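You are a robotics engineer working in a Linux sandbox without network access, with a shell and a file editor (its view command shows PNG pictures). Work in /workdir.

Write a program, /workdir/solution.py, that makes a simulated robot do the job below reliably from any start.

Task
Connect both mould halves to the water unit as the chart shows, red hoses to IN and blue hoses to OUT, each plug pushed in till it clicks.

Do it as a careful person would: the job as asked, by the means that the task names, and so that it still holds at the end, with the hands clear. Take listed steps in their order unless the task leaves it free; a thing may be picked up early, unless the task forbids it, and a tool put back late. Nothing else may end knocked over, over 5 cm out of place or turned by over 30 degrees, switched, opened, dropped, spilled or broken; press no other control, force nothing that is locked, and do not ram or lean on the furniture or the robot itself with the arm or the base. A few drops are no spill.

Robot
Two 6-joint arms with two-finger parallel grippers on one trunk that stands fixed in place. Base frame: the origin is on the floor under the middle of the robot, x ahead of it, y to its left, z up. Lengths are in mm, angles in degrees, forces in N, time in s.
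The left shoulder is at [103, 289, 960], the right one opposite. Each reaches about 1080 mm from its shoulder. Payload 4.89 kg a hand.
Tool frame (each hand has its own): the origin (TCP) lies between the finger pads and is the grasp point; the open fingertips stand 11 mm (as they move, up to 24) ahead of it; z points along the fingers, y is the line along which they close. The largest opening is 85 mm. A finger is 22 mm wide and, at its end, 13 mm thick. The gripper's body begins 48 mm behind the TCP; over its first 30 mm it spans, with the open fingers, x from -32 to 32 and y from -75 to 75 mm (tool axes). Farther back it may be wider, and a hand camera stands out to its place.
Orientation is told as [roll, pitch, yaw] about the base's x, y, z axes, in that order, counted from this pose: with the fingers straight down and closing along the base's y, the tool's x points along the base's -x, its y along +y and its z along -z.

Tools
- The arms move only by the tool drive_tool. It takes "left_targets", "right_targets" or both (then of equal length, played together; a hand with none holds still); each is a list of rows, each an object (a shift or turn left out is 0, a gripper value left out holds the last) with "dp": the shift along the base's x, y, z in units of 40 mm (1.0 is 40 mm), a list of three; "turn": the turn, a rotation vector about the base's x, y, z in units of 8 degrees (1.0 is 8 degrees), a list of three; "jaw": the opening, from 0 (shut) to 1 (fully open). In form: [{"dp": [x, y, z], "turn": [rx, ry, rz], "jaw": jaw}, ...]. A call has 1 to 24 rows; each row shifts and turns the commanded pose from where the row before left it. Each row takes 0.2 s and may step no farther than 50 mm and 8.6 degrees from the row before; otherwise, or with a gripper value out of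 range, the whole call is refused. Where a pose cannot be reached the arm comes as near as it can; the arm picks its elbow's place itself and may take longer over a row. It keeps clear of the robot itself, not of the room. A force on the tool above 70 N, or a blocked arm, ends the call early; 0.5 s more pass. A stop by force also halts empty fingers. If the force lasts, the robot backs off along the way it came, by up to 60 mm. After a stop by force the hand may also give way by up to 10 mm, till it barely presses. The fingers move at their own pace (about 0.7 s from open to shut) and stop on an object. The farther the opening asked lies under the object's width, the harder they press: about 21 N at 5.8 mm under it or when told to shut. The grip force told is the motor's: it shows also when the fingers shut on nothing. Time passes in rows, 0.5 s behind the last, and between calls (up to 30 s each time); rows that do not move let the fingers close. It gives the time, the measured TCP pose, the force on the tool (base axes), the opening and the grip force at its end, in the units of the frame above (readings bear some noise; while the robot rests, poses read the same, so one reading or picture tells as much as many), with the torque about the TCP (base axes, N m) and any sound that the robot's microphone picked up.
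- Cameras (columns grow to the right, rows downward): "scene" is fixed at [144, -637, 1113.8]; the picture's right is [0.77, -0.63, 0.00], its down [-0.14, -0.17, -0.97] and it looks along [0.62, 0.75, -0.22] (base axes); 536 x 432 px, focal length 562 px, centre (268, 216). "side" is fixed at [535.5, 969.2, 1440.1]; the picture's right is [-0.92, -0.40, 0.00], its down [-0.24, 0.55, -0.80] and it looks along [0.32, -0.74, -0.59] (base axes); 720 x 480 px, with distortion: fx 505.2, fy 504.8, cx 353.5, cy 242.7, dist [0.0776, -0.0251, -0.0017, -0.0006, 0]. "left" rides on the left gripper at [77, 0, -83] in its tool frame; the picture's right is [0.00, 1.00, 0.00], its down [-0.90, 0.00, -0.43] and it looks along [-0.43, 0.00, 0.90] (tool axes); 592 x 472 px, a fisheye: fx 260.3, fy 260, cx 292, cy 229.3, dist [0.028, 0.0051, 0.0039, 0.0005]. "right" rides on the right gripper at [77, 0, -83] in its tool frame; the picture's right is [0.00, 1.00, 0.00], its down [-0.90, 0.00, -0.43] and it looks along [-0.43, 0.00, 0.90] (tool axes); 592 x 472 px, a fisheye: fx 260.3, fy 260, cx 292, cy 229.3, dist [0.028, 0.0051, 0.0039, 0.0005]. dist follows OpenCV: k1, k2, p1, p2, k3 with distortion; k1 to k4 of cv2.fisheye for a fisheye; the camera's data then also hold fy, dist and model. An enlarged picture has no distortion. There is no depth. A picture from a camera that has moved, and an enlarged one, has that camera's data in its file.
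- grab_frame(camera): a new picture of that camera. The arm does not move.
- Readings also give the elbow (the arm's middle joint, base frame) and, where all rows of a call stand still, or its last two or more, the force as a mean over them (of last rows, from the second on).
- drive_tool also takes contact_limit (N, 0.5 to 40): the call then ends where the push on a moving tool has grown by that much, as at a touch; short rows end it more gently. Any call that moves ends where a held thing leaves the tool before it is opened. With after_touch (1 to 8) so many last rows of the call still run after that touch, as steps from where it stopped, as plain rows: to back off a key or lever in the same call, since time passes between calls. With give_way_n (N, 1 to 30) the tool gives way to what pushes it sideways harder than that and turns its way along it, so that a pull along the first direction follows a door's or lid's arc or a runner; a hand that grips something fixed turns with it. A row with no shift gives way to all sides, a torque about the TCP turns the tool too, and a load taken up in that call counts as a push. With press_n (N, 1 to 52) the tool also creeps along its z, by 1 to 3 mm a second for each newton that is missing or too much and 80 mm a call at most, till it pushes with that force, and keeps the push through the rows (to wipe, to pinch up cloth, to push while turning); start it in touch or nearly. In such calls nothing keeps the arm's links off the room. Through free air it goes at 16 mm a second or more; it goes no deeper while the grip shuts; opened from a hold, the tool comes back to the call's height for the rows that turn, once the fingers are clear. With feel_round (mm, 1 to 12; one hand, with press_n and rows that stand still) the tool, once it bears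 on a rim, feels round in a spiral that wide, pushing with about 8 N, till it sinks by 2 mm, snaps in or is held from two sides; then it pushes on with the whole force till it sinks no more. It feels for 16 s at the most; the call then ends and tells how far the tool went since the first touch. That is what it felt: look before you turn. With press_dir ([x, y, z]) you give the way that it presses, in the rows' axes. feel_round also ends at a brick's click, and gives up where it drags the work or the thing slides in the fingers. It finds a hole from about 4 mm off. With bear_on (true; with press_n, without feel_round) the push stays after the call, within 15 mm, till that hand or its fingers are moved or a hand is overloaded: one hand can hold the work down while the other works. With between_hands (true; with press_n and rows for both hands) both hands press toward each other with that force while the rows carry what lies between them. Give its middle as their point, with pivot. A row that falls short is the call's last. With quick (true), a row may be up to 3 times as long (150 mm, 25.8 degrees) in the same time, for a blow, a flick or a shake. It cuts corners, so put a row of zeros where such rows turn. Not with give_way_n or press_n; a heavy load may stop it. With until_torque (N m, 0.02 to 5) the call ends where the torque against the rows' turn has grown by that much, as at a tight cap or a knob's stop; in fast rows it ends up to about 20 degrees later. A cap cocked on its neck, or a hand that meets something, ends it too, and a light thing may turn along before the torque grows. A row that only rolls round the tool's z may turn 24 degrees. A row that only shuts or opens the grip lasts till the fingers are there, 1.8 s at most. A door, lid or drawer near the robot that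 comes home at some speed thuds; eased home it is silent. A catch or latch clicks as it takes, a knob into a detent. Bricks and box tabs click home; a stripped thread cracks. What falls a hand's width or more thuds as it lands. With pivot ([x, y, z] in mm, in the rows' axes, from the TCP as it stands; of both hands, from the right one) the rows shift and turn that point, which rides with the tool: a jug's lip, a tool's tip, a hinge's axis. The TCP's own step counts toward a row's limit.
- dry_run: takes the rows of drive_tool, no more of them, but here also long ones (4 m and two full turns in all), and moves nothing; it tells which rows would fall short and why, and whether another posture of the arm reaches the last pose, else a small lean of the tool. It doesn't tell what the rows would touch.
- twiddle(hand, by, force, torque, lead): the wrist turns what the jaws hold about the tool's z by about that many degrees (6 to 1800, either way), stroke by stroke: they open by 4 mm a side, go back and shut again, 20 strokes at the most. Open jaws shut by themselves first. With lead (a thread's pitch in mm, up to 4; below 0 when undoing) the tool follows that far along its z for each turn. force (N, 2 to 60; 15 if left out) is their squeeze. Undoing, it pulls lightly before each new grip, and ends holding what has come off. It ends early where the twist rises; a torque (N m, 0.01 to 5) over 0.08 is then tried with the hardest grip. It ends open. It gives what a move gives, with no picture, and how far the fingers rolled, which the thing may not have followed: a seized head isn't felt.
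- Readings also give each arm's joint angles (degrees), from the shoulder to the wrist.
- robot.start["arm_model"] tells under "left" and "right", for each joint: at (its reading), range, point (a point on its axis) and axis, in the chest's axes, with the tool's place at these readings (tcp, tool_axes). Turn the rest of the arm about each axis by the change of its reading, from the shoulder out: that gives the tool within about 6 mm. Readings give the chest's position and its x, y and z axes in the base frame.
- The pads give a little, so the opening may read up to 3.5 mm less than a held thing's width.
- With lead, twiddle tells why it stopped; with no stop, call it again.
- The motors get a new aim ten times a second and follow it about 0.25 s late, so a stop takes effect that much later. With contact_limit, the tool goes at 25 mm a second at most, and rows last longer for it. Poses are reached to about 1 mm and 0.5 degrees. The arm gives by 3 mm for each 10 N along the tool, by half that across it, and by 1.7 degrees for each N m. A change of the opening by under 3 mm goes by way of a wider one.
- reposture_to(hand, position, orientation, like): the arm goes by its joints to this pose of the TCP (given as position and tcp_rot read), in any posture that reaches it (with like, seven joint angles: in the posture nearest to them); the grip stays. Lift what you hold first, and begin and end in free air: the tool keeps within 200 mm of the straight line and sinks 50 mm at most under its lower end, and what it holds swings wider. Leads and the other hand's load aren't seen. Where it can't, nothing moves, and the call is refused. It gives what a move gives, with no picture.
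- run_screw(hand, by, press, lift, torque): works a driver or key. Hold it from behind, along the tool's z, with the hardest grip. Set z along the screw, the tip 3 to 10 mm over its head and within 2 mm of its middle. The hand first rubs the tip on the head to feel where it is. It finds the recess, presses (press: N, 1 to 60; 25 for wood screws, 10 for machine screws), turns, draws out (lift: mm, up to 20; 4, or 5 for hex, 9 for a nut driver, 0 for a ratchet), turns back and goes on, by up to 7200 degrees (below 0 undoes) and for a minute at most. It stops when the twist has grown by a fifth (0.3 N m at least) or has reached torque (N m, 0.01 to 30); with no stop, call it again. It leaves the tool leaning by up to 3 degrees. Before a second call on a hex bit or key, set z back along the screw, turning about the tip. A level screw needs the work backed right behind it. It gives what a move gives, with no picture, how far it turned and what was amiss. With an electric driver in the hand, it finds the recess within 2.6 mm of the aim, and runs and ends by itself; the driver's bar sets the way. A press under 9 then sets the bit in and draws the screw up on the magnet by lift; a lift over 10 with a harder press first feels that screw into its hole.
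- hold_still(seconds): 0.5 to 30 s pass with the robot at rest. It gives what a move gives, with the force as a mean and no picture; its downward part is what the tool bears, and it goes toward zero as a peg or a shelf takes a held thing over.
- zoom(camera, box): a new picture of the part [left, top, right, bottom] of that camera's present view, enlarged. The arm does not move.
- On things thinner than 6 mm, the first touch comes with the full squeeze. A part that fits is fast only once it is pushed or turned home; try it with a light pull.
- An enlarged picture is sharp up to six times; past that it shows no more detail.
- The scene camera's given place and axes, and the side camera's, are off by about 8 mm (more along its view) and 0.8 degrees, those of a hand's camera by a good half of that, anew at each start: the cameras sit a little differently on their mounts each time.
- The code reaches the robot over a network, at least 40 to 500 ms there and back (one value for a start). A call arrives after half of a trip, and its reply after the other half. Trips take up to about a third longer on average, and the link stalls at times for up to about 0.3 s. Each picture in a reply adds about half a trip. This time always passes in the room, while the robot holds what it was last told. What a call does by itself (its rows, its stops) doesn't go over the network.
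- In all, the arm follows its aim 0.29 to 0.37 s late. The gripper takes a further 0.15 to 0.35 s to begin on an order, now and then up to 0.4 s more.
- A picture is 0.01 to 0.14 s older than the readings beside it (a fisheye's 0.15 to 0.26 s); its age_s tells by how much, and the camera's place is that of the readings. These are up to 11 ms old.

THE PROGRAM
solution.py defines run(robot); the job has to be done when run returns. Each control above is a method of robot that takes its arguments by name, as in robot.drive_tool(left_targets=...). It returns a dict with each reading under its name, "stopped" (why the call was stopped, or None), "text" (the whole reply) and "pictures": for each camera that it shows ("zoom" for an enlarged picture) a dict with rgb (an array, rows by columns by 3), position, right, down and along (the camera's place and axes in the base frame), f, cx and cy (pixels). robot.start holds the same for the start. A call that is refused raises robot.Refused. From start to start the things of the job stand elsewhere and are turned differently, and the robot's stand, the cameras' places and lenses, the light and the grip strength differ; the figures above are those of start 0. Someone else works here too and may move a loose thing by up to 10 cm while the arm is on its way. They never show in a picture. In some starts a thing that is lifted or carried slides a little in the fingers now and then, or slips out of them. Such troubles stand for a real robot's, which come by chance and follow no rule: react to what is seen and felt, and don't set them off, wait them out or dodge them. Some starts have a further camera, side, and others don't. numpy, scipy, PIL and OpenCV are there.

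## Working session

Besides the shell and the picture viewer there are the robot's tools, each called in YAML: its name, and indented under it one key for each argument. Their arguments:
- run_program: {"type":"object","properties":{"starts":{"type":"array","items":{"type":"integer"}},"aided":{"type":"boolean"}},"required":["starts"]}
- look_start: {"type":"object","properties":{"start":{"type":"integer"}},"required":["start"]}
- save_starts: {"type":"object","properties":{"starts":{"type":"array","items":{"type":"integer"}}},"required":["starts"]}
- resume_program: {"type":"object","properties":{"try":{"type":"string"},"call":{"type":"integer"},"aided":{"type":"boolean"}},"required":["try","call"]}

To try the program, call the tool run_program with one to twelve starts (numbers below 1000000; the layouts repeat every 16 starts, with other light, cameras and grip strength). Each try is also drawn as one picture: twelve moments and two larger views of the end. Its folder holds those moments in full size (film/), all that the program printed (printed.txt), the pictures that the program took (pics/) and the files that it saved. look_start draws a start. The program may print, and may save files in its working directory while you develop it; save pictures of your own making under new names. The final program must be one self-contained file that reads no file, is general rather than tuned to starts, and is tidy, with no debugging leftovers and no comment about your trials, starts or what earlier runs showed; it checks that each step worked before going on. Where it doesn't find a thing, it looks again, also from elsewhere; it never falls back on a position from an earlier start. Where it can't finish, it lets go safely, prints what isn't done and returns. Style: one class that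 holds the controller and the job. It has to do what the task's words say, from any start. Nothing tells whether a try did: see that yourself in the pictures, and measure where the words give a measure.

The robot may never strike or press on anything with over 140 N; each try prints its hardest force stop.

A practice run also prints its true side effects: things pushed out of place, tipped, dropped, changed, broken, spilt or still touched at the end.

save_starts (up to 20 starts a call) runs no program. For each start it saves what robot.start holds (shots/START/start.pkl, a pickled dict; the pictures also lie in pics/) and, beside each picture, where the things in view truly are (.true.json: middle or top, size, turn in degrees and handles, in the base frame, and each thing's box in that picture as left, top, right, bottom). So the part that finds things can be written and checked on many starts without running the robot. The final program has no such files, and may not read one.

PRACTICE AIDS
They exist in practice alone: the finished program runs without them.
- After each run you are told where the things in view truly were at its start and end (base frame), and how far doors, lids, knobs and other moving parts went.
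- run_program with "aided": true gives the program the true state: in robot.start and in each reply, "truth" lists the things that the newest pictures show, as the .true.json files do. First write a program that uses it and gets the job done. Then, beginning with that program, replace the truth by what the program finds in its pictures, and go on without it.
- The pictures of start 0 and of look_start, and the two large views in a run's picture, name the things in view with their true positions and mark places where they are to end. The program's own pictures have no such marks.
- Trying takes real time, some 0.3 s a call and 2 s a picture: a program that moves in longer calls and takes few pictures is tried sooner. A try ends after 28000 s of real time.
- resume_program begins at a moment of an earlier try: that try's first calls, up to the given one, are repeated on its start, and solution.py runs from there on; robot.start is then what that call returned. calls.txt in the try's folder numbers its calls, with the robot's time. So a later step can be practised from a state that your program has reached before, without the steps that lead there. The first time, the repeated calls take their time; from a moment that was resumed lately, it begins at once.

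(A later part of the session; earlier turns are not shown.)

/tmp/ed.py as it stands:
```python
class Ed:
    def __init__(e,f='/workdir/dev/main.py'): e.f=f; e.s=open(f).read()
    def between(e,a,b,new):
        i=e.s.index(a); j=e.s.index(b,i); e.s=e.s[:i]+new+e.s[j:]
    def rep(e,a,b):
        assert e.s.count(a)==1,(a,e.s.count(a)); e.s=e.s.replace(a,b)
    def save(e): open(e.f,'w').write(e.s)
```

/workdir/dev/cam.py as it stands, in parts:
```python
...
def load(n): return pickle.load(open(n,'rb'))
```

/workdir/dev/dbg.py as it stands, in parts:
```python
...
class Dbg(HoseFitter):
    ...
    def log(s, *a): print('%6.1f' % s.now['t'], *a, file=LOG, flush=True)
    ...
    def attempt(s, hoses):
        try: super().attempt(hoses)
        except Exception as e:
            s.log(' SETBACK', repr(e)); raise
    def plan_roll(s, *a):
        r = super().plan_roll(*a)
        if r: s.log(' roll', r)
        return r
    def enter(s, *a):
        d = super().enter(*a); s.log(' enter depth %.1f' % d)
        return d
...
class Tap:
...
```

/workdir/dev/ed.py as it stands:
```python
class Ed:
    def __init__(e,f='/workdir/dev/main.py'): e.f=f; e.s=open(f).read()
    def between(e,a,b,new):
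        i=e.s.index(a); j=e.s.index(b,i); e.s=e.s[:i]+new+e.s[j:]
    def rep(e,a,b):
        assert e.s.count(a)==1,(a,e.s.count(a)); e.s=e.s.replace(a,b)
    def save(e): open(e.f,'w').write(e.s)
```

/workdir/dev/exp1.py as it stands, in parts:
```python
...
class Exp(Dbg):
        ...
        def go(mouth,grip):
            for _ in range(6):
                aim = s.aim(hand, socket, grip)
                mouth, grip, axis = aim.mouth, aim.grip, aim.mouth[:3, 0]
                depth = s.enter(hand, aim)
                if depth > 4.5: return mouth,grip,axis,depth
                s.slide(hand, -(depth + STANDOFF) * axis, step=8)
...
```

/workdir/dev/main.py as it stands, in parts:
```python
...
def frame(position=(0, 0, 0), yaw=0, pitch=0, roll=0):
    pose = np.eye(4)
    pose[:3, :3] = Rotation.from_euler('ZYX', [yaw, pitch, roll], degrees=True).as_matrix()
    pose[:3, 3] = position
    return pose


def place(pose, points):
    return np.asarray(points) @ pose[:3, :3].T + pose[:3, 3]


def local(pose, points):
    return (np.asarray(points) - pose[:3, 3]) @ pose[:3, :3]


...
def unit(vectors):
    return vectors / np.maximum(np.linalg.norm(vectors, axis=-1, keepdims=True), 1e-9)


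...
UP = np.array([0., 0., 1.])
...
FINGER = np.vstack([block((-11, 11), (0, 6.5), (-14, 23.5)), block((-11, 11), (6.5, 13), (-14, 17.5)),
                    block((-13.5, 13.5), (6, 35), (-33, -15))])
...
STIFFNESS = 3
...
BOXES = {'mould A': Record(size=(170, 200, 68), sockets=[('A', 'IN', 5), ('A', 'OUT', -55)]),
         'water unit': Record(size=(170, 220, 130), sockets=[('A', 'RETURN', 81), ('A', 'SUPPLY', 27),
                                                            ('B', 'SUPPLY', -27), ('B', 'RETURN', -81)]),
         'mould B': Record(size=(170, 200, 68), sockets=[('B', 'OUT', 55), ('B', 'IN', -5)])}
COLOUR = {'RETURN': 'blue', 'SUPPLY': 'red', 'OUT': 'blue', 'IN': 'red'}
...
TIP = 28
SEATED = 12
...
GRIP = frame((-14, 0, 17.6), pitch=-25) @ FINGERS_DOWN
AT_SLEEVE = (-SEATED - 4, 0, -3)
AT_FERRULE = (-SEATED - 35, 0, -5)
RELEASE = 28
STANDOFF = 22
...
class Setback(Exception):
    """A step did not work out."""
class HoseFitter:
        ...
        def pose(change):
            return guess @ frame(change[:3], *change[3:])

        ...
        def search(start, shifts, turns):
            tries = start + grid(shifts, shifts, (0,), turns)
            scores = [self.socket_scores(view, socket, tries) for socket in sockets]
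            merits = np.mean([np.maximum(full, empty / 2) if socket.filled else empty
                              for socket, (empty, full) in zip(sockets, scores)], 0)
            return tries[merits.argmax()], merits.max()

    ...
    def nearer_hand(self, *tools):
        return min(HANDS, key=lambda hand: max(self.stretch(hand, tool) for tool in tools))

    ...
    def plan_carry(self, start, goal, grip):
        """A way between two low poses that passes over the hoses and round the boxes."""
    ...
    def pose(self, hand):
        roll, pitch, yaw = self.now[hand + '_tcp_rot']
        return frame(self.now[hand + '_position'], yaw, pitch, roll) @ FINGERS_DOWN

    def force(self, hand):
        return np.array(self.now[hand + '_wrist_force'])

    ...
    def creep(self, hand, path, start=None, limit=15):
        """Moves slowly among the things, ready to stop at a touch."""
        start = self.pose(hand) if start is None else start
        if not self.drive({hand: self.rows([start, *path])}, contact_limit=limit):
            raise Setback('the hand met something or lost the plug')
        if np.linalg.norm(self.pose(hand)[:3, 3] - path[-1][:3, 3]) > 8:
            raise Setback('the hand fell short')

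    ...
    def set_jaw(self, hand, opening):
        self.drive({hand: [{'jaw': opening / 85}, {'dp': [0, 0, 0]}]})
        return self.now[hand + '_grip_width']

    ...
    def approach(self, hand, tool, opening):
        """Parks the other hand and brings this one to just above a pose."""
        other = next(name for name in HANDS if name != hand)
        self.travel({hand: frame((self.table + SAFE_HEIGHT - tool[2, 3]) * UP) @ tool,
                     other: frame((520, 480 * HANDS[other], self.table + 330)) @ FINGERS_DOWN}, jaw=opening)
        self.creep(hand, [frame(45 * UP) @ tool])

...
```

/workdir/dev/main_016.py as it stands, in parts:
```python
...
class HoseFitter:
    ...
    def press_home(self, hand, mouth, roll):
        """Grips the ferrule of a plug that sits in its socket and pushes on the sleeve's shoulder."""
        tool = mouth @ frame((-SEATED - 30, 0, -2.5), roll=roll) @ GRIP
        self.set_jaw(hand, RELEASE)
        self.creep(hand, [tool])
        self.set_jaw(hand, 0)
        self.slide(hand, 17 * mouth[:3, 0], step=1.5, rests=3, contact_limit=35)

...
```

```bash
cd /workdir; for s in 0 2 4; do echo == $s; sed -n '/enter depth [5-9]/,$p' runs/024_start$s/log.txt | cut -c8-150 | awk '/drv/{a=$0;next}{print a, $0; a=""}' | sed 's/  */ /g' | cut -c1-190; done
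```

```text
== 0
 enter depth 5.7
 TRUE depth 6 [842.0, 59.0, 771.0] -91.0 92 T [-0.03, -0.11, -0.03]
 drv l 4 [825.8, 59.5, 789.9] [-0.3, -25.4, -1.9] F [-1.7, -2.2, 2.4] w 16.6 21.0 TRUE depth 6 [842.0, 59.0, 771.0] -91.0 92 T [-0.03, -0.13, -0.03]
 drv l 4 [826.0, 59.3, 789.9] [-0.3, -25.4, -1.8] F [-2.9, -1.2, 3.5] w 16.6 20.9 TRUE depth 6 [842.0, 59.0, 771.0] -91.0 92 T [0.02, -0.05, 0.02]
 drv l 4 [827.0, 59.2, 790.1] [-0.3, -25.3, -1.9] F [-4.4, -2.3, 2.9] w 16.6 21.2 TRUE depth 8 [844.0, 59.0, 771.0] -91.0 92 T [-0.03, -0.07, -0.08]
 drv l 4 [828.0, 58.5, 790.0] [-0.4, -25.2, -1.9] F [-7.3, -1.1, 2.7] w 16.6 20.5 TRUE depth 9 [845.0, 59.0, 771.0] -91.0 92 T [-0.04, -0.01, -0.06]
 drv l 4 [828.3, 58.4, 790.0] [-0.3, -25.1, -1.8] F [-8.9, -0.5, 3.2] w 16.6 20.9 TRUE depth 9 [845.0, 59.0, 771.0] -91.0 92 T [0.02, 0.07, -0.02]
 drv l 4 [829.3, 59.9, 790.4] [-0.3, -24.9, -1.8] F [-10.7, -0.1, 3.5] w 17.2 21.1 TRUE depth 10 [846.0, 59.0, 771.0] -92.0 93 T [-0.02, 0.11, 0.02]
 drv l 4 [830.4, 60.0, 789.7] [-0.3, -24.5, -1.7] F [-14.0, 1.0, 3.1] w 17.2 20.8 TRUE depth 10 [846.0, 59.0, 771.0] -92.0 92 T [0.05, 0.16, 0.08]
 drv l 4 [831.1, 58.6, 789.7] [-0.1, -24.4, -1.7] F [-16.3, 3.5, 3.6] w 17.2 21.0 TRUE depth 11 [847.0, 59.0, 771.0] -91.0 93 T [0.04, 0.25, 0.14]
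 drv l 4 [834.5, 59.4, 789.7] [-0.2, -24.4, -1.7] F [-14.6, 1.0, 1.9] w 17.2 20.8 heard: snap TRUE depth 14 [850.0, 59.0, 771.0] -92.0 93 T [0.02, 0.31, 0.08]
 PULL
 drv l 4 [834.6, 59.5, 789.6] [-0.2, -24.6, -1.8] F [-9.5, -0.3, 0.5] w 17.2 20.7 TRUE depth 14 [850.0, 59.0, 771.0] -92.0 93 T [0.05, 0.2, 0.02]
 drv l 4 [834.6, 59.5, 789.5] [-0.2, -24.7, -1.8] F [-4.0, -0.6, 0.8] w 17.2 20.6 TRUE depth 14 [850.0, 59.0, 771.0] -92.0 93 T [0.0, 0.15, 0.05]
 drv l 4 [834.5, 59.6, 789.5] [-0.4, -25.1, -1.6] F [5.1, -1.0, -0.9] w 17.2 21.2 TRUE depth 14 [850.0, 59.0, 771.0] -92.0 93 T [0.01, 0.09, 0.06]
 drv l 4 [834.2, 59.8, 789.6] [-0.4, -25.5, -1.8] F [10.4, -3.6, -0.8] w 16.8 20.8 TRUE depth 14 [850.0, 59.0, 771.0] -92.0 93 T [-0.03, -0.05, -0.03]
 drv l 4 [833.3, 59.2, 788.9] [-0.5, -25.8, -1.8] F [13.4, -4.5, -0.4] w 16.8 20.7 TRUE depth 13 [849.0, 59.0, 771.0] -92.0 92 T [-0.04, -0.15, -0.07]
 drv l 4 [830.5, 60.0, 790.5] [-0.5, -25.8, -1.8] F [13.7, -4.5, -1.0] w 16.8 20.6 TRUE depth 11 [847.0, 59.0, 771.0] -92.0 92 T [-0.04, -0.16, -0.04]
 drv l 4 [826.5, 61.8, 789.5] [-0.3, -25.5, -2.0] F [4.5, -3.1, 0.1] w 16.8 20.5 TRUE depth 6 [842.0, 60.0, 771.0] -92.0 91 T [-0.04, -0.07, -0.12]
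 drv l 4 [822.0, 59.5, 790.2] [-0.4, -25.4, -1.8] F [1.3, 0.2, 2.6] w 16.8 21.1 heard: pop TRUE depth 3 [839.0, 59.0, 771.0] -92.0 91 T [0.04, -0.14, 0.02]
 SETBACK Done()
== 2
 enter depth 7.9
 TRUE depth 10 [844.0, 171.0, 772.0] -90.0 91 T [-0.01, 0.0, 0.03]
 drv l 4 [827.2, 167.2, 789.6] [16.3, -25.2, -6.2] F [-8.8, 0.1, -1.2] w 17.3 31.4 TRUE depth 11 [845.0, 171.0, 772.0] -90.0 91 T [-0.04, 0.14, 0.0]
 drv l 4 [827.6, 167.2, 789.5] [16.4, -25.2, -6.2] F [-10.6, -0.4, 0.3] w 17.3 30.5 TRUE depth 12 [846.0, 171.0, 772.0] -90.0 91 T [0.01, 0.1, 0.04]
 drv l 4 [828.4, 165.0, 788.4] [16.3, -25.0, -6.0] F [-12.6, 2.0, 1.0] w 17.3 30.6 TRUE depth 12 [846.0, 171.0, 772.0] -90.0 91 T [0.0, 0.15, 0.11]
 drv l 4 [830.0, 165.3, 788.6] [16.4, -24.8, -6.1] F [-16.3, 1.4, 2.3] w 17.3 30.9 TRUE depth 13 [847.0, 171.0, 772.0] -89.0 91 T [0.04, 0.15, 0.08]
 drv l 4 [832.5, 165.5, 789.0] [16.4, -25.1, -6.3] F [-12.0, 0.2, 1.5] w 17.3 30.9 heard: snap TRUE depth 16 [850.0, 171.0, 772.0] -89.0 91 T [0.01, 0.13, 0.03]
 PULL
 drv l 4 [832.5, 165.5, 788.9] [16.3, -25.2, -6.3] F [-3.4, -0.3, -1.5] w 17.3 30.7 TRUE depth 16 [850.0, 171.0, 771.0] -89.0 91 T [0.01, 0.09, 0.01]
 drv l 4 [832.5, 165.6, 788.9] [16.3, -25.3, -6.2] F [-0.7, -2.1, -2.9] w 17.3 31.0 TRUE depth 16 [850.0, 171.0, 771.0] -89.0 91 T [-0.02, 0.1, -0.03]
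 drv l 4 [832.4, 165.7, 788.8] [16.1, -25.5, -6.3] F [7.7, -0.1, -4.8] w 17.3 30.7 TRUE depth 16 [850.0, 171.0, 771.0] -89.0 91 T [-0.08, 0.04, -0.1]
 drv l 4 [830.9, 166.9, 788.9] [16.2, -25.8, -6.3] F [12.2, -2.6, -4.8] w 17.3 30.8 TRUE depth 15 [849.0, 171.0, 772.0] -90.0 91 T [-0.08, 0.0, -0.14]
 drv l 4 [827.9, 166.0, 788.8] [16.3, -25.4, -6.3] F [5.1, -0.9, -3.8] w 17.3 30.9 TRUE depth 11 [845.0, 171.0, 772.0] -90.0 91 T [-0.07, 0.04, -0.07]
 drv l 4 [825.4, 165.3, 788.0] [16.3, -25.5, -6.3] F [4.3, 0.2, -2.8] w 17.3 30.5 TRUE depth 9 [843.0, 171.0, 772.0] -89.0 91 T [-0.02, 0.02, -0.04]
 drv l 4 [823.3, 166.4, 788.8] [16.4, -25.6, -6.2] F [1.1, 0.2, -2.0] w 17.3 30.8 heard: pop TRUE depth 6 [840.0, 171.0, 772.0] -89.0 91 T [-0.01, 0.0, 0.04]
 SETBACK Done()
== 4
 enter depth 7.2
 TRUE depth 7 [864.0, 57.0, 772.0] -90.0 90 T [0.02, 0.07, 0.06]
 drv l 4 [847.1, 57.1, 790.9] [0.4, -24.5, -1.7] F [-4.3, 1.6, -0.5] w 17.8 26.7 TRUE depth 8 [865.0, 57.0, 772.0] -90.0 90 T [0.04, 0.07, 0.08]
 drv l 4 [849.0, 58.2, 790.3] [0.3, -24.4, -1.9] F [-9.2, 1.4, 0.6] w 17.8 27.0 TRUE depth 9 [866.0, 57.0, 772.0] -90.0 90 T [0.03, 0.08, 0.01]
 drv l 4 [849.4, 58.2, 790.4] [0.4, -24.1, -1.8] F [-10.2, 0.8, 1.5] w 17.8 26.9 TRUE depth 10 [867.0, 57.0, 772.0] -90.0 90 T [-0.01, 0.11, 0.04]
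 drv l 4 [849.9, 57.3, 790.4] [0.4, -24.0, -1.8] F [-14.5, 1.9, 1.7] w 17.8 27.1 TRUE depth 11 [868.0, 57.0, 772.0] -90.0 89 T [0.01, 0.15, 0.07]
 drv l 4 [850.3, 57.2, 790.4] [0.4, -24.0, -1.7] F [-15.7, 2.6, 1.5] w 17.8 26.8 TRUE depth 11 [868.0, 57.0, 772.0] -90.0 89 T [0.05, 0.19, 0.12]
 drv l 4 [853.4, 57.9, 789.8] [0.5, -24.1, -1.6] F [-12.0, 1.5, 0.4] w 17.8 26.6 heard: snap TRUE depth 14 [871.0, 57.0, 772.0] -90.0 90 T [0.03, 0.19, 0.14]
 PULL
 drv l 4 [853.3, 57.9, 789.6] [0.4, -24.4, -1.7] F [-3.4, 1.2, 0.1] w 17.8 27.0 TRUE depth 14 [871.0, 57.0, 772.0] -90.0 90 T [0.05, 0.06, 0.05]
 drv l 4 [853.2, 58.1, 789.4] [0.4, -24.8, -1.7] F [3.0, -1.1, -1.0] w 17.8 26.7 TRUE depth 14 [871.0, 57.0, 772.0] -91.0 90 T [-0.03, -0.04, 0.01]
 drv l 4 [853.1, 58.1, 789.3] [0.3, -25.0, -1.7] F [9.7, -1.1, -1.8] w 17.8 27.2 TRUE depth 14 [871.0, 57.0, 772.0] -91.0 90 T [-0.03, -0.1, 0.03]
 drv l 4 [853.6, 57.9, 791.3] [0.3, -25.0, -1.7] F [12.7, -1.5, -3.6] w 17.8 26.5 TRUE depth 14 [871.0, 58.0, 772.0] -91.0 90 T [-0.03, -0.13, -0.01]
 drv l 4 [847.7, 57.7, 789.6] [0.2, -24.7, -1.8] F [3.8, 0.2, -2.5] w 17.8 26.8 TRUE depth 9 [866.0, 58.0, 772.0] -91.0 90 T [-0.04, -0.02, -0.04]
 drv l 4 [846.7, 57.8, 789.6] [0.3, -24.5, -1.8] F [4.4, 0.4, -1.3] w 17.8 27.1 TRUE depth 6 [863.0, 58.0, 772.0] -91.0 90 T [-0.04, -0.01, 0.03]
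 drv l 4 [843.6, 58.0, 790.6] [0.3, -24.5, -1.7] F [-0.2, 2.3, -2.1] w 17.8 26.1 heard: pop TRUE depth 3 [860.0, 58.0, 772.0] -91.0 90 T [0.06, 0.07, 0.12]
 SETBACK Done()
```

```bash
cd /workdir; python3 - <<'E'
import re,glob,numpy as np
P=[];K=[];N=[]
for f in sorted(glob.glob('runs/019_*/log.txt')+glob.glob('runs/02[02]_*/log.txt')):
    L=open(f).read().splitlines()
    for i,l in enumerate(L):
        if ' fast ' in l:
            k=i-1; seq=[]
            while 'drv' in L[k] and ' 28 [' not in L[k]:
                seq.append(eval(re.search(r'F (\[.*?\])',L[k])[1])[0]); k-=1
            if 'drv' not in L[k]: continue
            seq.append(eval(re.search(r'F (\[.*?\])',L[k])[1])[0]); seq=seq[::-1]
            P.append(max(seq)); N.append(len(seq))
            if len(seq)>1: K.append(((seq[1]-seq[0])/((8.5-seq[0])/3),seq[0]))
            if 'False clicked True' in l or max(seq)>12.5: print(f,seq,l)
print(np.percentile(P,[0,1,5,25,50,75,95,99,100])); print(np.bincount(N))
K=np.array(K); print(np.percentile(K[K[:,1]<-10,0],[0,5,25,50,75,95,100]).round(2),np.percentile(K[K[:,1]>-10,0],[0,5,25,50,75,95,100]).round(2))
E
```

```text
runs/020_start67/log.txt [-30.3, 12.8]   51.8  fast True clicked True
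runs/020_start81/log.txt [-27.7, 12.9]  319.2  fast True clicked True
runs/022_start54/log.txt [-30.6, 13.3]  170.2  fast True clicked True
runs/022_start71/log.txt [-26.6, 12.9]  696.5  fast True clicked True
[ 5.5    5.584  6.12   7.9    8.9   10.4   11.9   12.816 13.3  ]
[  0   0 257  27   0   0   0   0   0   1]
[2.08 2.62 2.89 3.03 3.16 3.3  3.49] [1.74 2.03 2.57 3.06 3.35 3.71 3.95]
```

```bash
cd /workdir/dev
python3 - <<'E'
from ed import Ed
e=Ed()
e.rep("STIFFNESS = 3\n","STIFFNESS = 3.5\n")
e.rep("AT_FERRULE = (-SEATED - 35, 0, -5)","AT_FERRULE = (-SEATED - 35, 0, -2)")
e.rep("filled=False, latched=False, tries=0)","filled=False, clicked=False, latched=False, tries=0)")
e.rep("                socket.filled = socket.latched = False\n","                socket.filled = socket.clicked = socket.latched = False\n")
e.between("    def is_fast(self","    def attempt(self",'''    def press_home(self, hand, mouth, roll):
        """The fingers straddle the plug's ferrule and push on its sleeve. Then they take hold of the sleeve."""
        self.slide(hand, self.force(hand) / STIFFNESS)
        self.set_jaw(hand, RELEASE)
        self.creep(hand, [mouth @ frame(AT_FERRULE, roll=roll) @ GRIP])
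        self.set_jaw(hand, 9)
        self.slide(hand, 28 * mouth[:3, 0], step=1.5, rests=3, contact_limit=26)
        self.slide(hand, self.force(hand) / STIFFNESS)
        self.set_jaw(hand, RELEASE)
        self.creep(hand, [mouth @ frame(AT_SLEEVE, roll=roll) @ GRIP])
        if self.set_jaw(hand, 0) < 14:
            raise Setback('the plug has dropped out')

    def is_fast(self, hand, axis, slack):
        """Tries the plug with a light pull, which a loose one would follow."""
        start = self.pose(hand)[:3, 3]
        for _ in range(8):
            pull = (self.force(hand) - slack) @ axis
            if pull > 6:
                return True
            if (start - self.pose(hand)[:3, 3]) @ axis > 6:
                break
            self.slide(hand, (pull - 8.5) / STIFFNESS * axis, step=2, rests=3)
        return False

    def make_fast(self, hand, socket, mouth, roll, slack):
        """Lets go of a plug that has clicked and holds against a pull; gives whether it did both."""
        if not self.clicked:
            self.press_home(hand, mouth, roll)
        socket.clicked |= self.clicked
        socket.latched = socket.clicked and self.is_fast(hand, mouth[:3, 0], slack)
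        if socket.latched:
            self.set_jaw(hand, RELEASE)
        return socket.latched

    def draw_back(self, hand, socket, mouth, grip):
        """Takes the plug straight back, to line it up anew."""
        depth = local(mouth, place(self.pose(hand) @ np.linalg.inv(grip), (TIP, 0, 0)))[0]
        if not self.slide(hand, -(depth + STANDOFF) * mouth[:3, 0], step=8, contact_limit=22):
            raise Setback('the plug is stuck')
        socket.filled = socket.clicked = False

    def plug_in(self, hand, socket):
        """Pushes the plug that is held before the socket in till it clicks."""
        mouth, grip = self.mouth(socket), GRIP
        for _ in range(8):
            aim = self.aim(hand, socket, grip)
            mouth, grip, slack = aim.mouth, aim.grip, self.force(hand)
            self.clicked = False
            depth = self.enter(hand, aim)
            if depth > 4.5:
                socket.filled = True
                finger_gap = -local(mouth, place(self.pose(hand), FINGER))[:, 0].max()
                stroke = min(TIP - SEATED - depth + 7, finger_gap + 2)
                self.slide(hand, stroke * mouth[:3, 0], step=1.5, rests=3, contact_limit=28)
                if self.make_fast(hand, socket, mouth, aim.roll, slack):
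                    return
                grip = GRIP
            self.draw_back(hand, socket, mouth, grip)
        raise Setback('the plug did not go in')

    def secure(self, socket):
        """Goes back to a plug that sits in its socket but may not be latched."""
        socket.tries += 1
        mouth = self.mouth(socket)
        roll = self.plan_roll(mouth, GRIP)
        tool = mouth @ frame(AT_FERRULE, roll=roll) @ GRIP
        hand = self.nearer_hand(tool)
        self.approach(hand, tool, RELEASE)
        self.clicked = False
        if not self.make_fast(hand, socket, mouth, roll, self.force(hand)):
            self.draw_back(hand, socket, mouth, GRIP)
            self.plug_in(hand, socket)

    def connect(self, hand, socket):
        """Carries the held plug to the socket and plugs it in."""
        mouth = self.mouth(socket)
        goal = mouth @ frame((-TIP - STANDOFF, 0, 0), roll=self.plan_roll(mouth, GRIP)) @ GRIP
        self.creep(hand, self.plan_carry(self.pose(hand), goal, GRIP))
        self.plug_in(hand, socket)

''')
e.save()
E
cat > exp2.py <<'E'

class Exp(Dbg):
    """first push is cut short on every plug; every second time also the shoulder push"""
    k=0
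    def slide(s,hand,shift,step=45,rests=1,**o):
        if o.get('contact_limit')==28 and s.sab:
            s.sab=False; s.k+=1; s.sab2=s.k%2==0
            d=unit(shift)
            if s.k%4==3: shift=d*2-3*UP
            elif s.k%4==0: shift=d*0.5
            else: shift=d*4
        elif o.get('contact_limit')==26 and s.sab2:
            s.sab2=False; shift=unit(shift)*1
        return super().slide(hand,shift,step,rests,**o)
    def connect(s,hand,socket):
        s.sab=True; s.sab2=False
        return super().connect(hand,socket)
    def draw_back(s,*a):
        s.log(' DRAW'); return super().draw_back(*a)
def run(robot):
    tap = Tap(robot); job = Exp(tap); tap.job = job
    job.run()
E
cd ..; cat dev/main.py dev/dbg.py dev/exp2.py > solution.py; python3 -m pyflakes dev/main.py
```

```text
python3.13: No module named pyflakes
```

run_program:
  starts: [0,3,4,9,11,14]
  aided: true

```text
start 0: the program ran to its end; ended at 696 s after 293 calls; force stops 0; side effects: none; picture: runs/025_start0/film.png
truly, at the start (base frame, mm): red hose middle [629.0, 321.0, 745.0]; red hose plug middle [699.0, 127.0, 749.0], turned -138.0 degrees; red hose plug middle [673.0, 522.0, 749.0], turned -34.0 degrees; blue hose middle [771.0, 367.0, 745.0]; blue hose plug middle [811.0, 194.0, 749.0], turned -145.0 degrees; blue hose plug middle [831.0, 535.0, 749.0], turned -41.0 degrees; red hose middle [724.0, -90.0, 745.0]; red hose plug middle [781.0, 108.0, 749.0], turned -38.0 degrees; red hose plug middle [780.0, -288.0, 749.0], turned -142.0 degrees; blue hose middle [781.0, -81.0, 745.0]; blue hose plug middle [818.0, 94.0, 749.0], turned -34.0 degrees; blue hose plug middle [844.0, -247.0, 749.0], turned -138.0 degrees
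truly, at the end (base frame, mm): red hose middle [736.0, 275.0, 761.0]; red hose plug middle [851.0, 167.0, 772.0], turned -91.0 degrees; red hose plug middle [833.0, 386.0, 772.0], turned -93.0 degrees; blue hose middle [740.0, 270.0, 766.0]; blue hose plug middle [851.0, 220.0, 772.0], turned -88.0 degrees; blue hose plug middle [831.0, 326.0, 772.0], turned -94.0 degrees; red hose middle [752.0, 10.0, 759.0]; red hose plug middle [850.0, 113.0, 771.0], turned -90.0 degrees; red hose plug middle [871.0, -92.0, 772.0], turned -92.0 degrees; blue hose middle [760.0, 10.0, 767.0]; blue hose plug middle [851.0, 59.0, 772.0], turned -92.0 degrees; blue hose plug middle [873.0, -32.0, 772.0], turned -90.0 degrees; mould half middle [930.0, 377.0, 780.0], turned -92.0 degrees; mould half middle [968.0, -90.0, 780.0], turned -92.0 degrees; water unit middle [948.0, 140.0, 805.0], turned -90.0 degrees; hose chart middle [1157.0, 423.0, 873.0], turned -90.0 degrees
shoulder; shoulder; shoulder; shoulder; shoulder; shoulder; Trying again, as the hand met something or lost the plug
shoulder; shoulder; All eight plugs are clicked in.

start 3: the program ran to its end; ended at 701 s after 276 calls; force stops 0; side effects: none; picture: runs/025_start3/film.png
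truly, at the start (base frame, mm): red hose middle [702.0, 408.0, 745.0]; red hose plug middle [745.0, 206.0, 749.0], turned -146.0 degrees; red hose plug middle [773.0, 601.0, 749.0], turned -42.0 degrees; blue hose middle [791.0, 429.0, 745.0]; blue hose plug middle [820.0, 253.0, 749.0], turned -149.0 degrees; blue hose plug middle [861.0, 592.0, 749.0], turned -45.0 degrees; red hose middle [658.0, -111.0, 745.0]; red hose plug middle [683.0, 94.0, 749.0], turned -29.0 degrees; red hose plug middle [745.0, -297.0, 749.0], turned -133.0 degrees; blue hose middle [762.0, -131.0, 745.0]; blue hose plug middle [801.0, 43.0, 749.0], turned -34.0 degrees; blue hose plug middle [824.0, -298.0, 749.0], turned -138.0 degrees
truly, at the end (base frame, mm): red hose middle [750.0, 280.0, 759.0]; red hose plug middle [851.0, 167.0, 772.0], turned -90.0 degrees; red hose plug middle [860.0, 393.0, 771.0], turned -89.0 degrees; blue hose middle [755.0, 278.0, 767.0]; blue hose plug middle [851.0, 220.0, 772.0], turned -88.0 degrees; blue hose plug middle [861.0, 334.0, 772.0], turned -91.0 degrees; red hose middle [763.0, 28.0, 759.0]; red hose plug middle [851.0, 113.0, 772.0], turned -91.0 degrees; red hose plug middle [892.0, -75.0, 772.0], turned -117.0 degrees; blue hose middle [790.0, 17.0, 760.0]; blue hose plug middle [851.0, 59.0, 772.0], turned -92.0 degrees; blue hose plug middle [919.0, -22.0, 772.0], turned -114.0 degrees; mould half middle [957.0, 390.0, 780.0], turned -89.0 degrees; mould half middle [980.0, -116.0, 780.0], turned -118.0 degrees; water unit middle [948.0, 140.0, 805.0], turned -90.0 degrees; hose chart middle [1175.0, 430.0, 873.0], turned -92.0 degrees
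shoulder; shoulder; shoulder; shoulder; shift; shoulder; shoulder; shoulder; shoulder; All eight plugs are clicked in.

start 4: the program ran to its end; ended at 703 s after 281 calls; force stops 0; side effects: none; picture: runs/025_start4/film.png
truly, at the start (base frame, mm): red hose middle [642.0, 356.0, 745.0]; red hose plug middle [653.0, 150.0, 749.0], turned -155.0 degrees; red hose plug middle [743.0, 536.0, 749.0], turned -51.0 degrees; blue hose middle [805.0, 387.0, 745.0]; blue hose plug middle [829.0, 209.0, 749.0], turned -150.0 degrees; blue hose plug middle [875.0, 547.0, 749.0], turned -46.0 degrees; red hose middle [667.0, -93.0, 745.0]; red hose plug middle [737.0, 100.0, 749.0], turned -42.0 degrees; red hose plug middle [709.0, -295.0, 749.0], turned -146.0 degrees; blue hose middle [795.0, -100.0, 745.0]; blue hose plug middle [825.0, 75.0, 749.0], turned -31.0 degrees; blue hose plug middle [865.0, -264.0, 749.0], turned -135.0 degrees
truly, at the end (base frame, mm): red hose middle [731.0, 251.0, 759.0]; red hose plug middle [872.0, 165.0, 771.0], turned -90.0 degrees; red hose plug middle [800.0, 369.0, 772.0], turned -83.0 degrees; blue hose middle [740.0, 252.0, 767.0]; blue hose plug middle [872.0, 218.0, 772.0], turned -88.0 degrees; blue hose plug middle [806.0, 310.0, 772.0], turned -86.0 degrees; red hose middle [762.0, 7.0, 759.0]; red hose plug middle [872.0, 111.0, 772.0], turned -90.0 degrees; red hose plug middle [866.0, -100.0, 772.0], turned -91.0 degrees; blue hose middle [767.0, 11.0, 765.0]; blue hose plug middle [872.0, 58.0, 772.0], turned -92.0 degrees; blue hose plug middle [867.0, -41.0, 772.0], turned -89.0 degrees; mould half middle [897.0, 375.0, 780.0], turned -84.0 degrees; mould half middle [963.0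, -97.0, 780.0], turned -91.0 degrees; water unit middle [969.0, 138.0, 805.0], turned -90.0 degrees; hose chart middle [1136.0, 509.0, 873.0], turned -90.0 degrees
shift; shoulder; shoulder; shoulder; shift; shoulder; shoulder; shoulder; shoulder; shoulder; All eight plugs are clicked in.

start 9: the program ran to its end; ended at 845 s after 326 calls; force stops 0; side effects: none; picture: runs/025_start9/film.png
truly, at the start (base frame, mm): red hose middle [664.0, 376.0, 745.0]; red hose plug middle [744.0, 186.0, 749.0], turned -135.0 degrees; red hose plug middle [697.0, 579.0, 749.0], turned -31.0 degrees; blue hose middle [764.0, 366.0, 745.0]; blue hose plug middle [810.0, 194.0, 749.0], turned -143.0 degrees; blue hose plug middle [818.0, 536.0, 749.0], turned -39.0 degrees; red hose middle [671.0, -98.0, 745.0]; red hose plug middle [720.0, 102.0, 749.0], turned -36.0 degrees; red hose plug middle [735.0, -294.0, 749.0], turned -140.0 degrees; blue hose middle [772.0, -123.0, 745.0]; blue hose plug middle [807.0, 51.0, 749.0], turned -33.0 degrees; blue hose plug middle [837.0, -289.0, 749.0], turned -137.0 degrees
truly, at the end (base frame, mm): red hose middle [743.0, 277.0, 756.0]; red hose plug middle [851.0, 167.0, 771.0], turned -91.0 degrees; red hose plug middle [844.0, 386.0, 772.0], turned -92.0 degrees; blue hose middle [745.0, 272.0, 765.0]; blue hose plug middle [851.0, 220.0, 772.0], turned -88.0 degrees; blue hose plug middle [841.0, 327.0, 772.0], turned -94.0 degrees; red hose middle [752.0, 7.0, 758.0]; red hose plug middle [851.0, 113.0, 771.0], turned -90.0 degrees; red hose plug middle [866.0, -108.0, 772.0], turned -101.0 degrees; blue hose middle [763.0, 6.0, 763.0]; blue hose plug middle [851.0, 59.0, 772.0], turned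 -92.0 degrees; blue hose plug middle [877.0, -50.0, 772.0], turned -99.0 degrees; mould half middle [941.0, 377.0, 780.0], turned -92.0 degrees; mould half middle [962.0, -122.0, 780.0], turned -101.0 degrees; water unit middle [948.0, 140.0, 805.0], turned -90.0 degrees; hose chart middle [1167.0, 503.0, 873.0], turned -87.0 degrees
shoulder; shoulder; Trying again, as the hand met something or lost the plug
shoulder; Trying again, as the hand met something or lost the plug
shoulder; shoulder; shoulder; shoulder; Trying again, as the hand met something or lost the plug
shoulder; All eight plugs are clicked in.

start 11: the program ran to its end; ended at 708 s after 274 calls; force stops 0; side effects: none; picture: runs/025_start11/film.png
truly, at the start (base frame, mm): red hose middle [682.0, 396.0, 745.0]; red hose plug middle [729.0, 196.0, 749.0], turned -145.0 degrees; red hose plug middle [749.0, 591.0, 749.0], turned -41.0 degrees; blue hose middle [813.0, 424.0, 745.0]; blue hose plug middle [822.0, 247.0, 749.0], turned -155.0 degrees; blue hose plug middle [901.0, 579.0, 749.0], turned -51.0 degrees; red hose middle [662.0, -86.0, 745.0]; red hose plug middle [723.0, 111.0, 749.0], turned -39.0 degrees; red hose plug middle [715.0, -285.0, 749.0], turned -143.0 degrees; blue hose middle [791.0, -119.0, 745.0]; blue hose plug middle [798.0, 59.0, 749.0], turned -24.0 degrees; blue hose plug middle [881.0, -272.0, 749.0], turned -128.0 degrees
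truly, at the end (base frame, mm): red hose middle [745.0, 273.0, 756.0]; red hose plug middle [850.0, 167.0, 771.0], turned -90.0 degrees; red hose plug middle [853.0, 382.0, 771.0], turned -88.0 degrees; blue hose middle [751.0, 271.0, 765.0]; blue hose plug middle [850.0, 220.0, 772.0], turned -88.0 degrees; blue hose plug middle [855.0, 323.0, 772.0], turned -90.0 degrees; red hose middle [745.0, 10.0, 759.0]; red hose plug middle [851.0, 113.0, 772.0], turned -90.0 degrees; red hose plug middle [855.0, -95.0, 772.0], turned -93.0 degrees; blue hose middle [752.0, 12.0, 763.0]; blue hose plug middle [851.0, 60.0, 772.0], turned -92.0 degrees; blue hose plug middle [858.0, -35.0, 772.0], turned -91.0 degrees; mould half middle [950.0, 380.0, 780.0], turned -88.0 degrees; mould half middle [953.0, -95.0, 780.0], turned -93.0 degrees; water unit middle [948.0, 140.0, 805.0], turned -90.0 degrees; hose chart middle [1165.0, 451.0, 873.0], turned -89.0 degrees
shoulder; shoulder; shoulder; shoulder; Trying again, as there is no room for the fingers
shift; shoulder; shoulder; shoulder; shoulder; All eight plugs are clicked in.

start 14: the program ran to its end; ended at 696 s after 276 calls; force stops 0; side effects: none; picture: runs/025_start14/film.png
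truly, at the start (base frame, mm): red hose middle [695.0, 390.0, 745.0]; red hose plug middle [738.0, 188.0, 749.0], turned -146.0 degrees; red hose plug middle [765.0, 583.0, 749.0], turned -42.0 degrees; blue hose middle [768.0, 375.0, 745.0]; blue hose plug middle [818.0, 204.0, 749.0], turned -142.0 degrees; blue hose plug middle [818.0, 546.0, 749.0], turned -38.0 degrees; red hose middle [705.0, -123.0, 745.0]; red hose plug middle [747.0, 79.0, 749.0], turned -34.0 degrees; red hose plug middle [777.0, -316.0, 749.0], turned -138.0 degrees; blue hose middle [774.0, -128.0, 745.0]; blue hose plug middle [810.0, 46.0, 749.0], turned -33.0 degrees; blue hose plug middle [838.0, -294.0, 749.0], turned -137.0 degrees
truly, at the end (base frame, mm): red hose middle [744.0, 254.0, 759.0]; red hose plug middle [848.0, 149.0, 772.0], turned -90.0 degrees; red hose plug middle [855.0, 367.0, 772.0], turned -82.0 degrees; blue hose middle [753.0, 254.0, 763.0]; blue hose plug middle [846.0, 203.0, 772.0], turned -88.0 degrees; blue hose plug middle [862.0, 309.0, 772.0], turned -85.0 degrees; red hose middle [757.0, -11.0, 758.0]; red hose plug middle [848.0, 95.0, 772.0], turned -90.0 degrees; red hose plug middle [879.0, -108.0, 772.0], turned -90.0 degrees; blue hose middle [762.0, -10.0, 766.0]; blue hose plug middle [848.0, 42.0, 772.0], turned -92.0 degrees; blue hose plug middle [879.0, -49.0, 772.0], turned -88.0 degrees; mould half middle [952.0, 375.0, 780.0], turned -82.0 degrees; mould half middle [976.0, -104.0, 780.0], turned -90.0 degrees; water unit middle [945.0, 123.0, 805.0], turned -90.0 degrees
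shoulder; shoulder; shoulder; shoulder; shoulder; shoulder; shift; shoulder; shoulder; All eight plugs are clicked in.
```

```bash
cd /workdir; for s in 0 3 4 9 11 14; do echo -n "$s: "; grep -oE "connect \w+ \w|press_home|DRAW|heard: \w+|fast \w+|SETBACK.{30}|SECURE|left the tool" runs/025_start$s/log.txt | tr '\n' ' ' | sed 's/connect /\n   /g; s/heard: //g; s/press_home/PH/g'; echo; done | head -70; sed -n '/connect RETURN A/,/jobs/p' runs/025_start14/log.txt | cut -c1-190
```

```text
0: 
   RETURN B DRAW PH left the tool DRAW snap fast True 
   OUT B PH DRAW snap fast True 
   RETURN A PH DRAW DRAW snap fast True 
   OUT A DRAW PH DRAW DRAW snap fast True 
   SUPPLY B PH left the tool snap fast True 
   IN B PH DRAW DRAW snap fast True 
   SUPPLY A left the tool SETBACK Setback('the hand met somethi 
   SUPPLY A PH snap fast True 
   IN A PH DRAW snap fast True 
3: 
   RETURN A PH snap fast True 
   OUT A PH DRAW DRAW snap fast True 
   RETURN B DRAW PH DRAW snap fast True 
   OUT B PH DRAW snap fast True 
   SUPPLY A PH snap fast True 
   IN A PH DRAW DRAW DRAW snap fast True 
   SUPPLY B PH DRAW snap fast True 
   IN B PH DRAW DRAW snap fast True 
4: 
   RETURN B PH snap fast True 
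   OUT B DRAW PH DRAW snap fast True 
   RETURN A PH snap fast True 
   OUT A DRAW PH DRAW snap fast True 
   SUPPLY B PH left the tool DRAW snap fast True 
   IN B DRAW PH DRAW snap fast True 
   SUPPLY A DRAW PH snap fast True 
   IN A PH DRAW snap fast True 
9: 
   RETURN B DRAW DRAW PH left the tool DRAW snap fast True 
   OUT B DRAW PH DRAW snap fast True 
   RETURN A left the tool SETBACK Setback('the hand met somethi 
   RETURN A PH DRAW DRAW snap fast True 
   OUT A left the tool SETBACK Setback('the hand met somethi 
   OUT A PH DRAW snap fast True 
   SUPPLY B PH snap fast True 
   IN B DRAW PH DRAW snap fast True 
   SUPPLY A PH snap fast True 
   IN A left the tool SETBACK Setback('the hand met somethi 
   IN A PH DRAW snap fast True 
11: 
   RETURN A PH snap fast True 
   OUT A DRAW PH DRAW snap fast True 
   RETURN B PH snap fast True 
   OUT B PH DRAW snap fast True SETBACK Setback('there is no room for 
   SUPPLY A PH snap fast True 
   IN A DRAW PH DRAW snap fast True 
   SUPPLY B PH DRAW snap fast True 
   IN B PH DRAW snap fast True 
14: 
   RETURN B DRAW DRAW PH snap fast True 
   OUT B PH DRAW snap fast True 
   RETURN A PH snap fast True 
   OUT A PH DRAW snap fast True 
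   SUPPLY B PH DRAW snap fast True 
   IN B PH DRAW snap fast True 
   SUPPLY A PH DRAW DRAW snap fast True 
   IN A PH DRAW snap fast True 
 195.8  connect RETURN A
 201.8    drv l 11 15 [796.5, 200.7, 787.6] [0.1, -25.4, -0.2] F [-0.3, 0.2, -0.1] w 18.0 23.2 
 201.8  held v021 q 0.95 d [-0.2, -0.1, 0.6, -0.5, -0.0] at [811.7, 200.8, 770.6, -0.4, -0.4] err [-0.3, -0.2, 0.6, -0.4, -0.4] tilt 90
 201.8  ring q 0.93 d [0.9, 2.4, 2.2] at [861.2, 203.5, 772.8, 0.1] tip [-21.4, -2.8, -2.0]
 207.0    drv l 16 7 [825.7, 203.4, 790.4] [-0.2, -24.5, 0.4] F [-3.7, -1.1, 0.0] w 18.0 24.4 
 207.0  enter depth 6.4
 209.1    drv l 6 28 [827.9, 204.0, 789.5] [-0.3, -24.8, 0.4] F [-6.7, 0.2, 3.5] w 18.0 23.2 
 209.1  press_home
 210.4    drv l 2  [827.8, 204.0, 789.5] [-0.3, -24.8, 0.4] F [-0.3, 0.5, 2.0] w 18.0 23.8 
 212.1    drv l 2  [826.8, 203.8, 789.3] [0.1, -24.4, 0.4] F [0.5, 0.4, -0.1] w 27.7 0.0 
 214.2    drv l 2 15 [802.1, 202.2, 788.2] [-0.2, -24.9, 0.5] F [0.5, 0.2, -0.4] w 27.7 0.0 
 215.9    drv l 2  [802.1, 202.5, 786.1] [-0.3, -25.3, 0.7] F [0.0, -0.8, 0.4] w 11.7 10.4 
 219.0    drv l 22 26 [808.8, 203.3, 786.8] [-0.1, -24.6, 0.3] F [6.3, 0.3, 1.7] w 11.7 11.0 stopped in row 12 (left hand): the force on the tool changed by as much as was asked; the  heard:
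 220.3    drv l 2  [808.5, 203.5, 786.6] [-0.4, -25.1, 0.6] F [0.1, 0.6, 0.7] w 11.7 10.4 
 222.0    drv l 2  [808.5, 203.4, 787.0] [-0.4, -25.1, 0.6] F [-0.4, 1.1, -0.7] w 27.4 0.0 
 224.0    drv l 2 15 [830.1, 204.5, 786.5] [0.3, -25.2, -0.1] F [-0.6, 0.0, -0.1] w 27.4 0.1 
 225.7    drv l 2  [830.0, 203.1, 786.7] [0.2, -25.2, -0.2] F [-0.6, -2.3, -0.8] w 17.9 23.9 
 227.6    drv l 5  [829.9, 202.9, 786.6] [0.3, -25.4, 0.0] F [8.1, 0.5, -0.1] w 17.9 23.9 
 227.6  fast True clicked True
 229.7    drv l 2  [829.9, 202.9, 786.5] [0.3, -25.4, 0.0] F [0.1, 0.3, -0.3] w 27.7 0.1 
 236.4    drv l 4 10 [809.7, 202.1, 925.8] [0.3, -25.4, 0.0] F [-0.7, -0.2, -0.4] w 27.7 0.0 
 239.9 jobs v023 SUPPLY A [[738, 187, -56, 100], [765, 576, 48, 98]] | SUPPLY B [[745, 72, 56, 99], [774, -320, -48, 99]] | OUT A [[746, 457, 48, 99]]
```

```bash
cd /workdir/dev; cat > depth.py <<'E'
import sys,glob,re,numpy as np
from main import *
from cam import load
def final(d):
    fs=sorted(glob.glob(d+'/v*.pkl'))[-2:]
    T={}
    for f in fs:
        for t in load(f)['truth'] or []: T[(t['name'],tuple(t['centre']))]=t
    T=list(T.values()); out=[]
    boxes=sorted([t for t in T if t['name'] in('water unit','mould half')],key=lambda t:-t['centre'][1])
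    if len(boxes)!=3: return None
    for (name,B),t in zip(BOXES.items(),boxes):
        face=frame((*t['centre'][:2],772),t['yaw']+90)@frame((-85,0,0))
        for side,port,y in B.sockets:
            m=face@frame((0,y,0))
            P=[local(m,p['centre']) for p in T if p['name']==COLOUR[port]+' hose plug']
            p=min(P,key=lambda p:np.linalg.norm(p-(-12,0,0)))
            out.append(p[0]+28 if np.hypot(*p[1:])<5 else np.nan)
    return np.array(out)
if __name__=='__main__':
    A=[]
    for r in sys.argv[1:]:
        for d in sorted(glob.glob('../runs/%s_start*'%r)):
            o=final(d)
            if o is None: print(d,'?'); continue
            A.append(o)
            if not o.min()>14.4: print(d,o.round(1))
    A=np.array(A); print(len(A),np.nanmedian(A,0).round(2),np.histogram(A[:,2:6],np.arange(12.5,18))[0])
E
python3 depth.py 019 020 022; python3 depth.py 025
```

```text
../runs/019_start51 [16.1 16.  16.  16.  16.  16.  12.8 16.1]
../runs/020_start67 [16.1 16.  16.  16.  16.  16.  14.1 16.1]
../runs/020_start71 [15.9 14.8 16.  16.  16.  16.  16.   nan]
../runs/020_start79 [ nan 16.  14.7 14.9 16.  16.1 15.8 15.7]
../runs/022_start71 [16.  14.8 16.  16.  10.  15.  16.  15.1]
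36 [15.99 15.94 16.   16.   16.   16.   15.84 15.83] [  0   0  16 127   0]
../runs/025_start14 [15.8 14.7 14.  16.  16.  16.  16.  16. ]
6 [15.87 15.77 16.   16.   16.   16.   15.91 16.06] [ 0  1  3 20  0]
```

```bash
cd /workdir; sed -n '/connect OUT B/,/jobs/p' runs/019_start51/log.txt | cut -c1-200; python3 - <<'E'
import sys,glob; sys.path.insert(0,'dev')
from cam import load
for d in ('019_start51',):
  for f in sorted(glob.glob('runs/%s/v*.pkl'%d)):
    x=load(f)
    if x['pic'].get('model')=='fisheye' and x['hand']=='right':
        print(f[-8:],[(t['name'][:5],t['centre'],t['yaw']) for t in x['truth'] if t['centre'][1]<0 and t['centre'][0]>880 and ('plug' in t['name'] or 'mould' in t['name'])])
E
```

```text
 188.9  connect OUT B
 188.9  roll 45
 202.1    drv l 11 15 [860.9, -3.4, 784.3] [48.1, -17.4, -47.1] F [0.3, -0.8, -0.9] w 17.3 29.5 
 202.1  held v022 q 0.84 d [0.4, -0.1, 0.3, -0.7, 1.4] at [879.8, 1.1, 772.6, -28.2, 1.3] err [-2.5, -0.1, 0.6, 2.8, 1.3] tilt 89
 202.1  ring q 0.94 d [1.5, -0.0, -2.7] at [926.4, -25.5, 773.2, -29.0] tip [-25.7, 1.0, -1.2]
 202.1  roll 45
 204.3    drv l 2 15 [864.8, -5.6, 785.6] [47.8, -18.6, -47.6] F [0.8, -0.6, -0.9] w 17.3 29.2 
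 204.3  held v023 q 0.86 d [0.2, -0.0, -0.2, 0.2, 0.2] at [884.1, -1.7, 773.2, -28.6, 0.3] err [-1.5, 0.7, 0.2, 0.4, 0.3] tilt 90
 204.3  ring q 0.89 d [1.1, 0.4, -0.6] at [927.6, -25.7, 772.5, -29.0] tip [-21.7, 0.0, 0.5]
 204.3  roll 45
 209.4    drv l 16 7 [893.2, -21.0, 783.4] [48.5, -18.5, -48.1] F [-3.3, 1.7, -0.9] w 17.3 29.2 
 209.4  enter depth 10.7
 212.6    drv l 12 28 [899.5, -26.0, 785.2] [48.5, -18.2, -47.7] F [-18.1, 10.2, -1.0] w 17.3 28.5  heard: snap
 215.1    drv l 9  [896.1, -23.4, 783.6] [48.6, -18.9, -48.5] F [11.1, -5.7, -2.9] w 17.3 28.6 
 215.1  fast True clicked True
 216.8    drv l 2  [896.1, -23.5, 783.6] [48.6, -19.0, -48.3] F [0.2, -0.2, -0.4] w 27.5 0.1 
 223.9    drv l 4 10 [869.0, -25.5, 928.6] [48.5, -19.1, -48.4] F [-0.8, 0.5, -0.1] w 27.5 0.1 
 227.2 jobs v025 SUPPLY A [[748, 211, -60, 97], [769, 598, 46, 99]] | SUPPLY B [[684, 98, 60, 100], [742, -291, -44, 100]]
v006.pkl [('mould', [980.0, -116.0, 780.0], -118.0)]
v011.pkl [('mould', [980.0, -116.0, 780.0], -118.0)]
v015.pkl [('mould', [980.0, -116.0, 780.0], -118.0)]
v020.pkl [('mould', [980.0, -116.0, 780.0], -118.0)]
v025.pkl [('blue ', [917.0, -21.0, 771.0], -113.0), ('mould', [980.0, -116.0, 780.0], -118.0)]
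v028.pkl [('blue ', [917.0, -21.0, 771.0], -113.0), ('mould', [980.0, -116.0, 780.0], -118.0)]
v032.pkl [('blue ', [917.0, -21.0, 771.0], -113.0), ('mould', [980.0, -116.0, 780.0], -118.0)]
v036.pkl [('blue ', [917.0, -21.0, 771.0], -113.0), ('mould', [980.0, -116.0, 780.0], -118.0)]
v040.pkl [('blue ', [917.0, -21.0, 771.0], -113.0), ('mould', [980.0, -116.0, 780.0], -118.0)]
v047.pkl [('red h', [892.0, -75.0, 772.0], -117.0), ('blue ', [917.0, -21.0, 771.0], -113.0), ('mould', [980.0, -116.0, 780.0], -118.0)]
```

```bash
cd /workdir/dev; python3 - <<'E'
from ed import Ed
e=Ed()
e.between("    def make_fast(self","    def draw_back(",'''    def make_fast(self, hand, socket, mouth, roll, slack):
        """Gives whether the plug has clicked and holds against a pull. If so, it gets a last push and is let go."""
        axis = mouth[:3, 0]
        if not self.clicked:
            self.press_home(hand, mouth, roll)
        socket.clicked |= self.clicked
        socket.latched = socket.clicked and self.is_fast(hand, axis, slack)
        if socket.latched:
            self.slide(hand, 9 * axis, step=1.5, rests=2)
            self.slide(hand, self.force(hand) / STIFFNESS)
            self.set_jaw(hand, RELEASE)
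        return socket.latched

''')
e.save()
E
grep -h -B1 UNDER ../runs/022_*/log.txt | head -0; grep -n -E "UNDER|jobs" ../runs/022_*/log.txt | grep -B1 UNDER | cut -c1-230
```

```text
../runs/022_start103/log.txt:110: 295.4 jobs v029 SUPPLY A [[712, 106, -50, 100], [711, 501, 52, 99]] | SUPPLY B [[692, 199, 54, 90], [658, -218, -68, 100]]
../runs/022_start103/log.txt:112: 304.1  UNDER v030 SUPPLY A SUPPLY B True
--
../runs/022_start111/log.txt:96: 237.9 jobs v026 SUPPLY A [[643, -5, -62, 100], [708, 385, 44, 98]] | SUPPLY B [[711, 150, 46, 100], [670, -242, -60, 100]]
../runs/022_start111/log.txt:98: 245.5  UNDER v027 SUPPLY B SUPPLY A False
--
../runs/022_start119/log.txt:104: 264.5 jobs v028 SUPPLY A [[707, 102, -54, 98], [707, 500, 52, 100]] | SUPPLY B [[687, 192, 50, 94], [667, -216, -64, 100]]
../runs/022_start119/log.txt:106: 272.0  UNDER v029 SUPPLY A SUPPLY B True
--
../runs/022_start127/log.txt:130: 296.6 jobs v036 SUPPLY A [[641, -5, -62, 100], [700, 394, 48, 99]] | SUPPLY B [[710, 150, 44, 100], [669, -242, -58, 100]]
../runs/022_start127/log.txt:132: 304.1  UNDER v037 SUPPLY B SUPPLY A True
--
../runs/022_start71/log.txt:110: 274.2 jobs v029 SUPPLY A [[710, 106, -54, 98], [709, 498, 52, 99]] | SUPPLY B [[690, 194, 52, 94], [667, -213, -64, 100]]
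../runs/022_start71/log.txt:112: 281.9  UNDER v030 SUPPLY A SUPPLY B False
--
../runs/022_start79/log.txt:101: 225.7 jobs v027 SUPPLY A [[643, -10, -62, 100], [706, 388, 44, 100]] | SUPPLY B [[710, 142, 48, 100], [670, -248, -58, 100]]
../runs/022_start79/log.txt:103: 232.8  UNDER v028 SUPPLY B SUPPLY A False
../runs/022_start79/log.txt:111: 256.6 jobs v031 SUPPLY A [[643, -10, -60, 100], [705, 390, 44, 99]] | SUPPLY B [[710, 143, 48, 99], [671, -248, -60, 100]]
../runs/022_start79/log.txt:113: 263.7  UNDER v036 SUPPLY B SUPPLY A False
../runs/022_start79/log.txt:125: 301.5 jobs v039 SUPPLY A [[647, -63, -72, 100], [701, 356, 56, 100]] | SUPPLY B [[731, 83, 46, 99], [668, -293, -52, 100]]
../runs/022_start79/log.txt:127: 308.2  UNDER v040 SUPPLY B SUPPLY A False
--
../runs/022_start87/log.txt:110: 264.9 jobs v029 SUPPLY A [[712, 104, -52, 94], [706, 502, 50, 100]] | SUPPLY B [[691, 195, 52, 80], [677, -212, -60, 100]]
../runs/022_start87/log.txt:112: 272.2  UNDER v030 SUPPLY A SUPPLY B True
--
../runs/022_start95/log.txt:96: 259.1 jobs v026 SUPPLY A [[639, -6, -64, 100], [706, 384, 42, 99]] | SUPPLY B [[707, 149, 44, 99], [667, -245, -60, 100]]
../runs/022_start95/log.txt:98: 268.3  UNDER v027 SUPPLY B SUPPLY A True
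```

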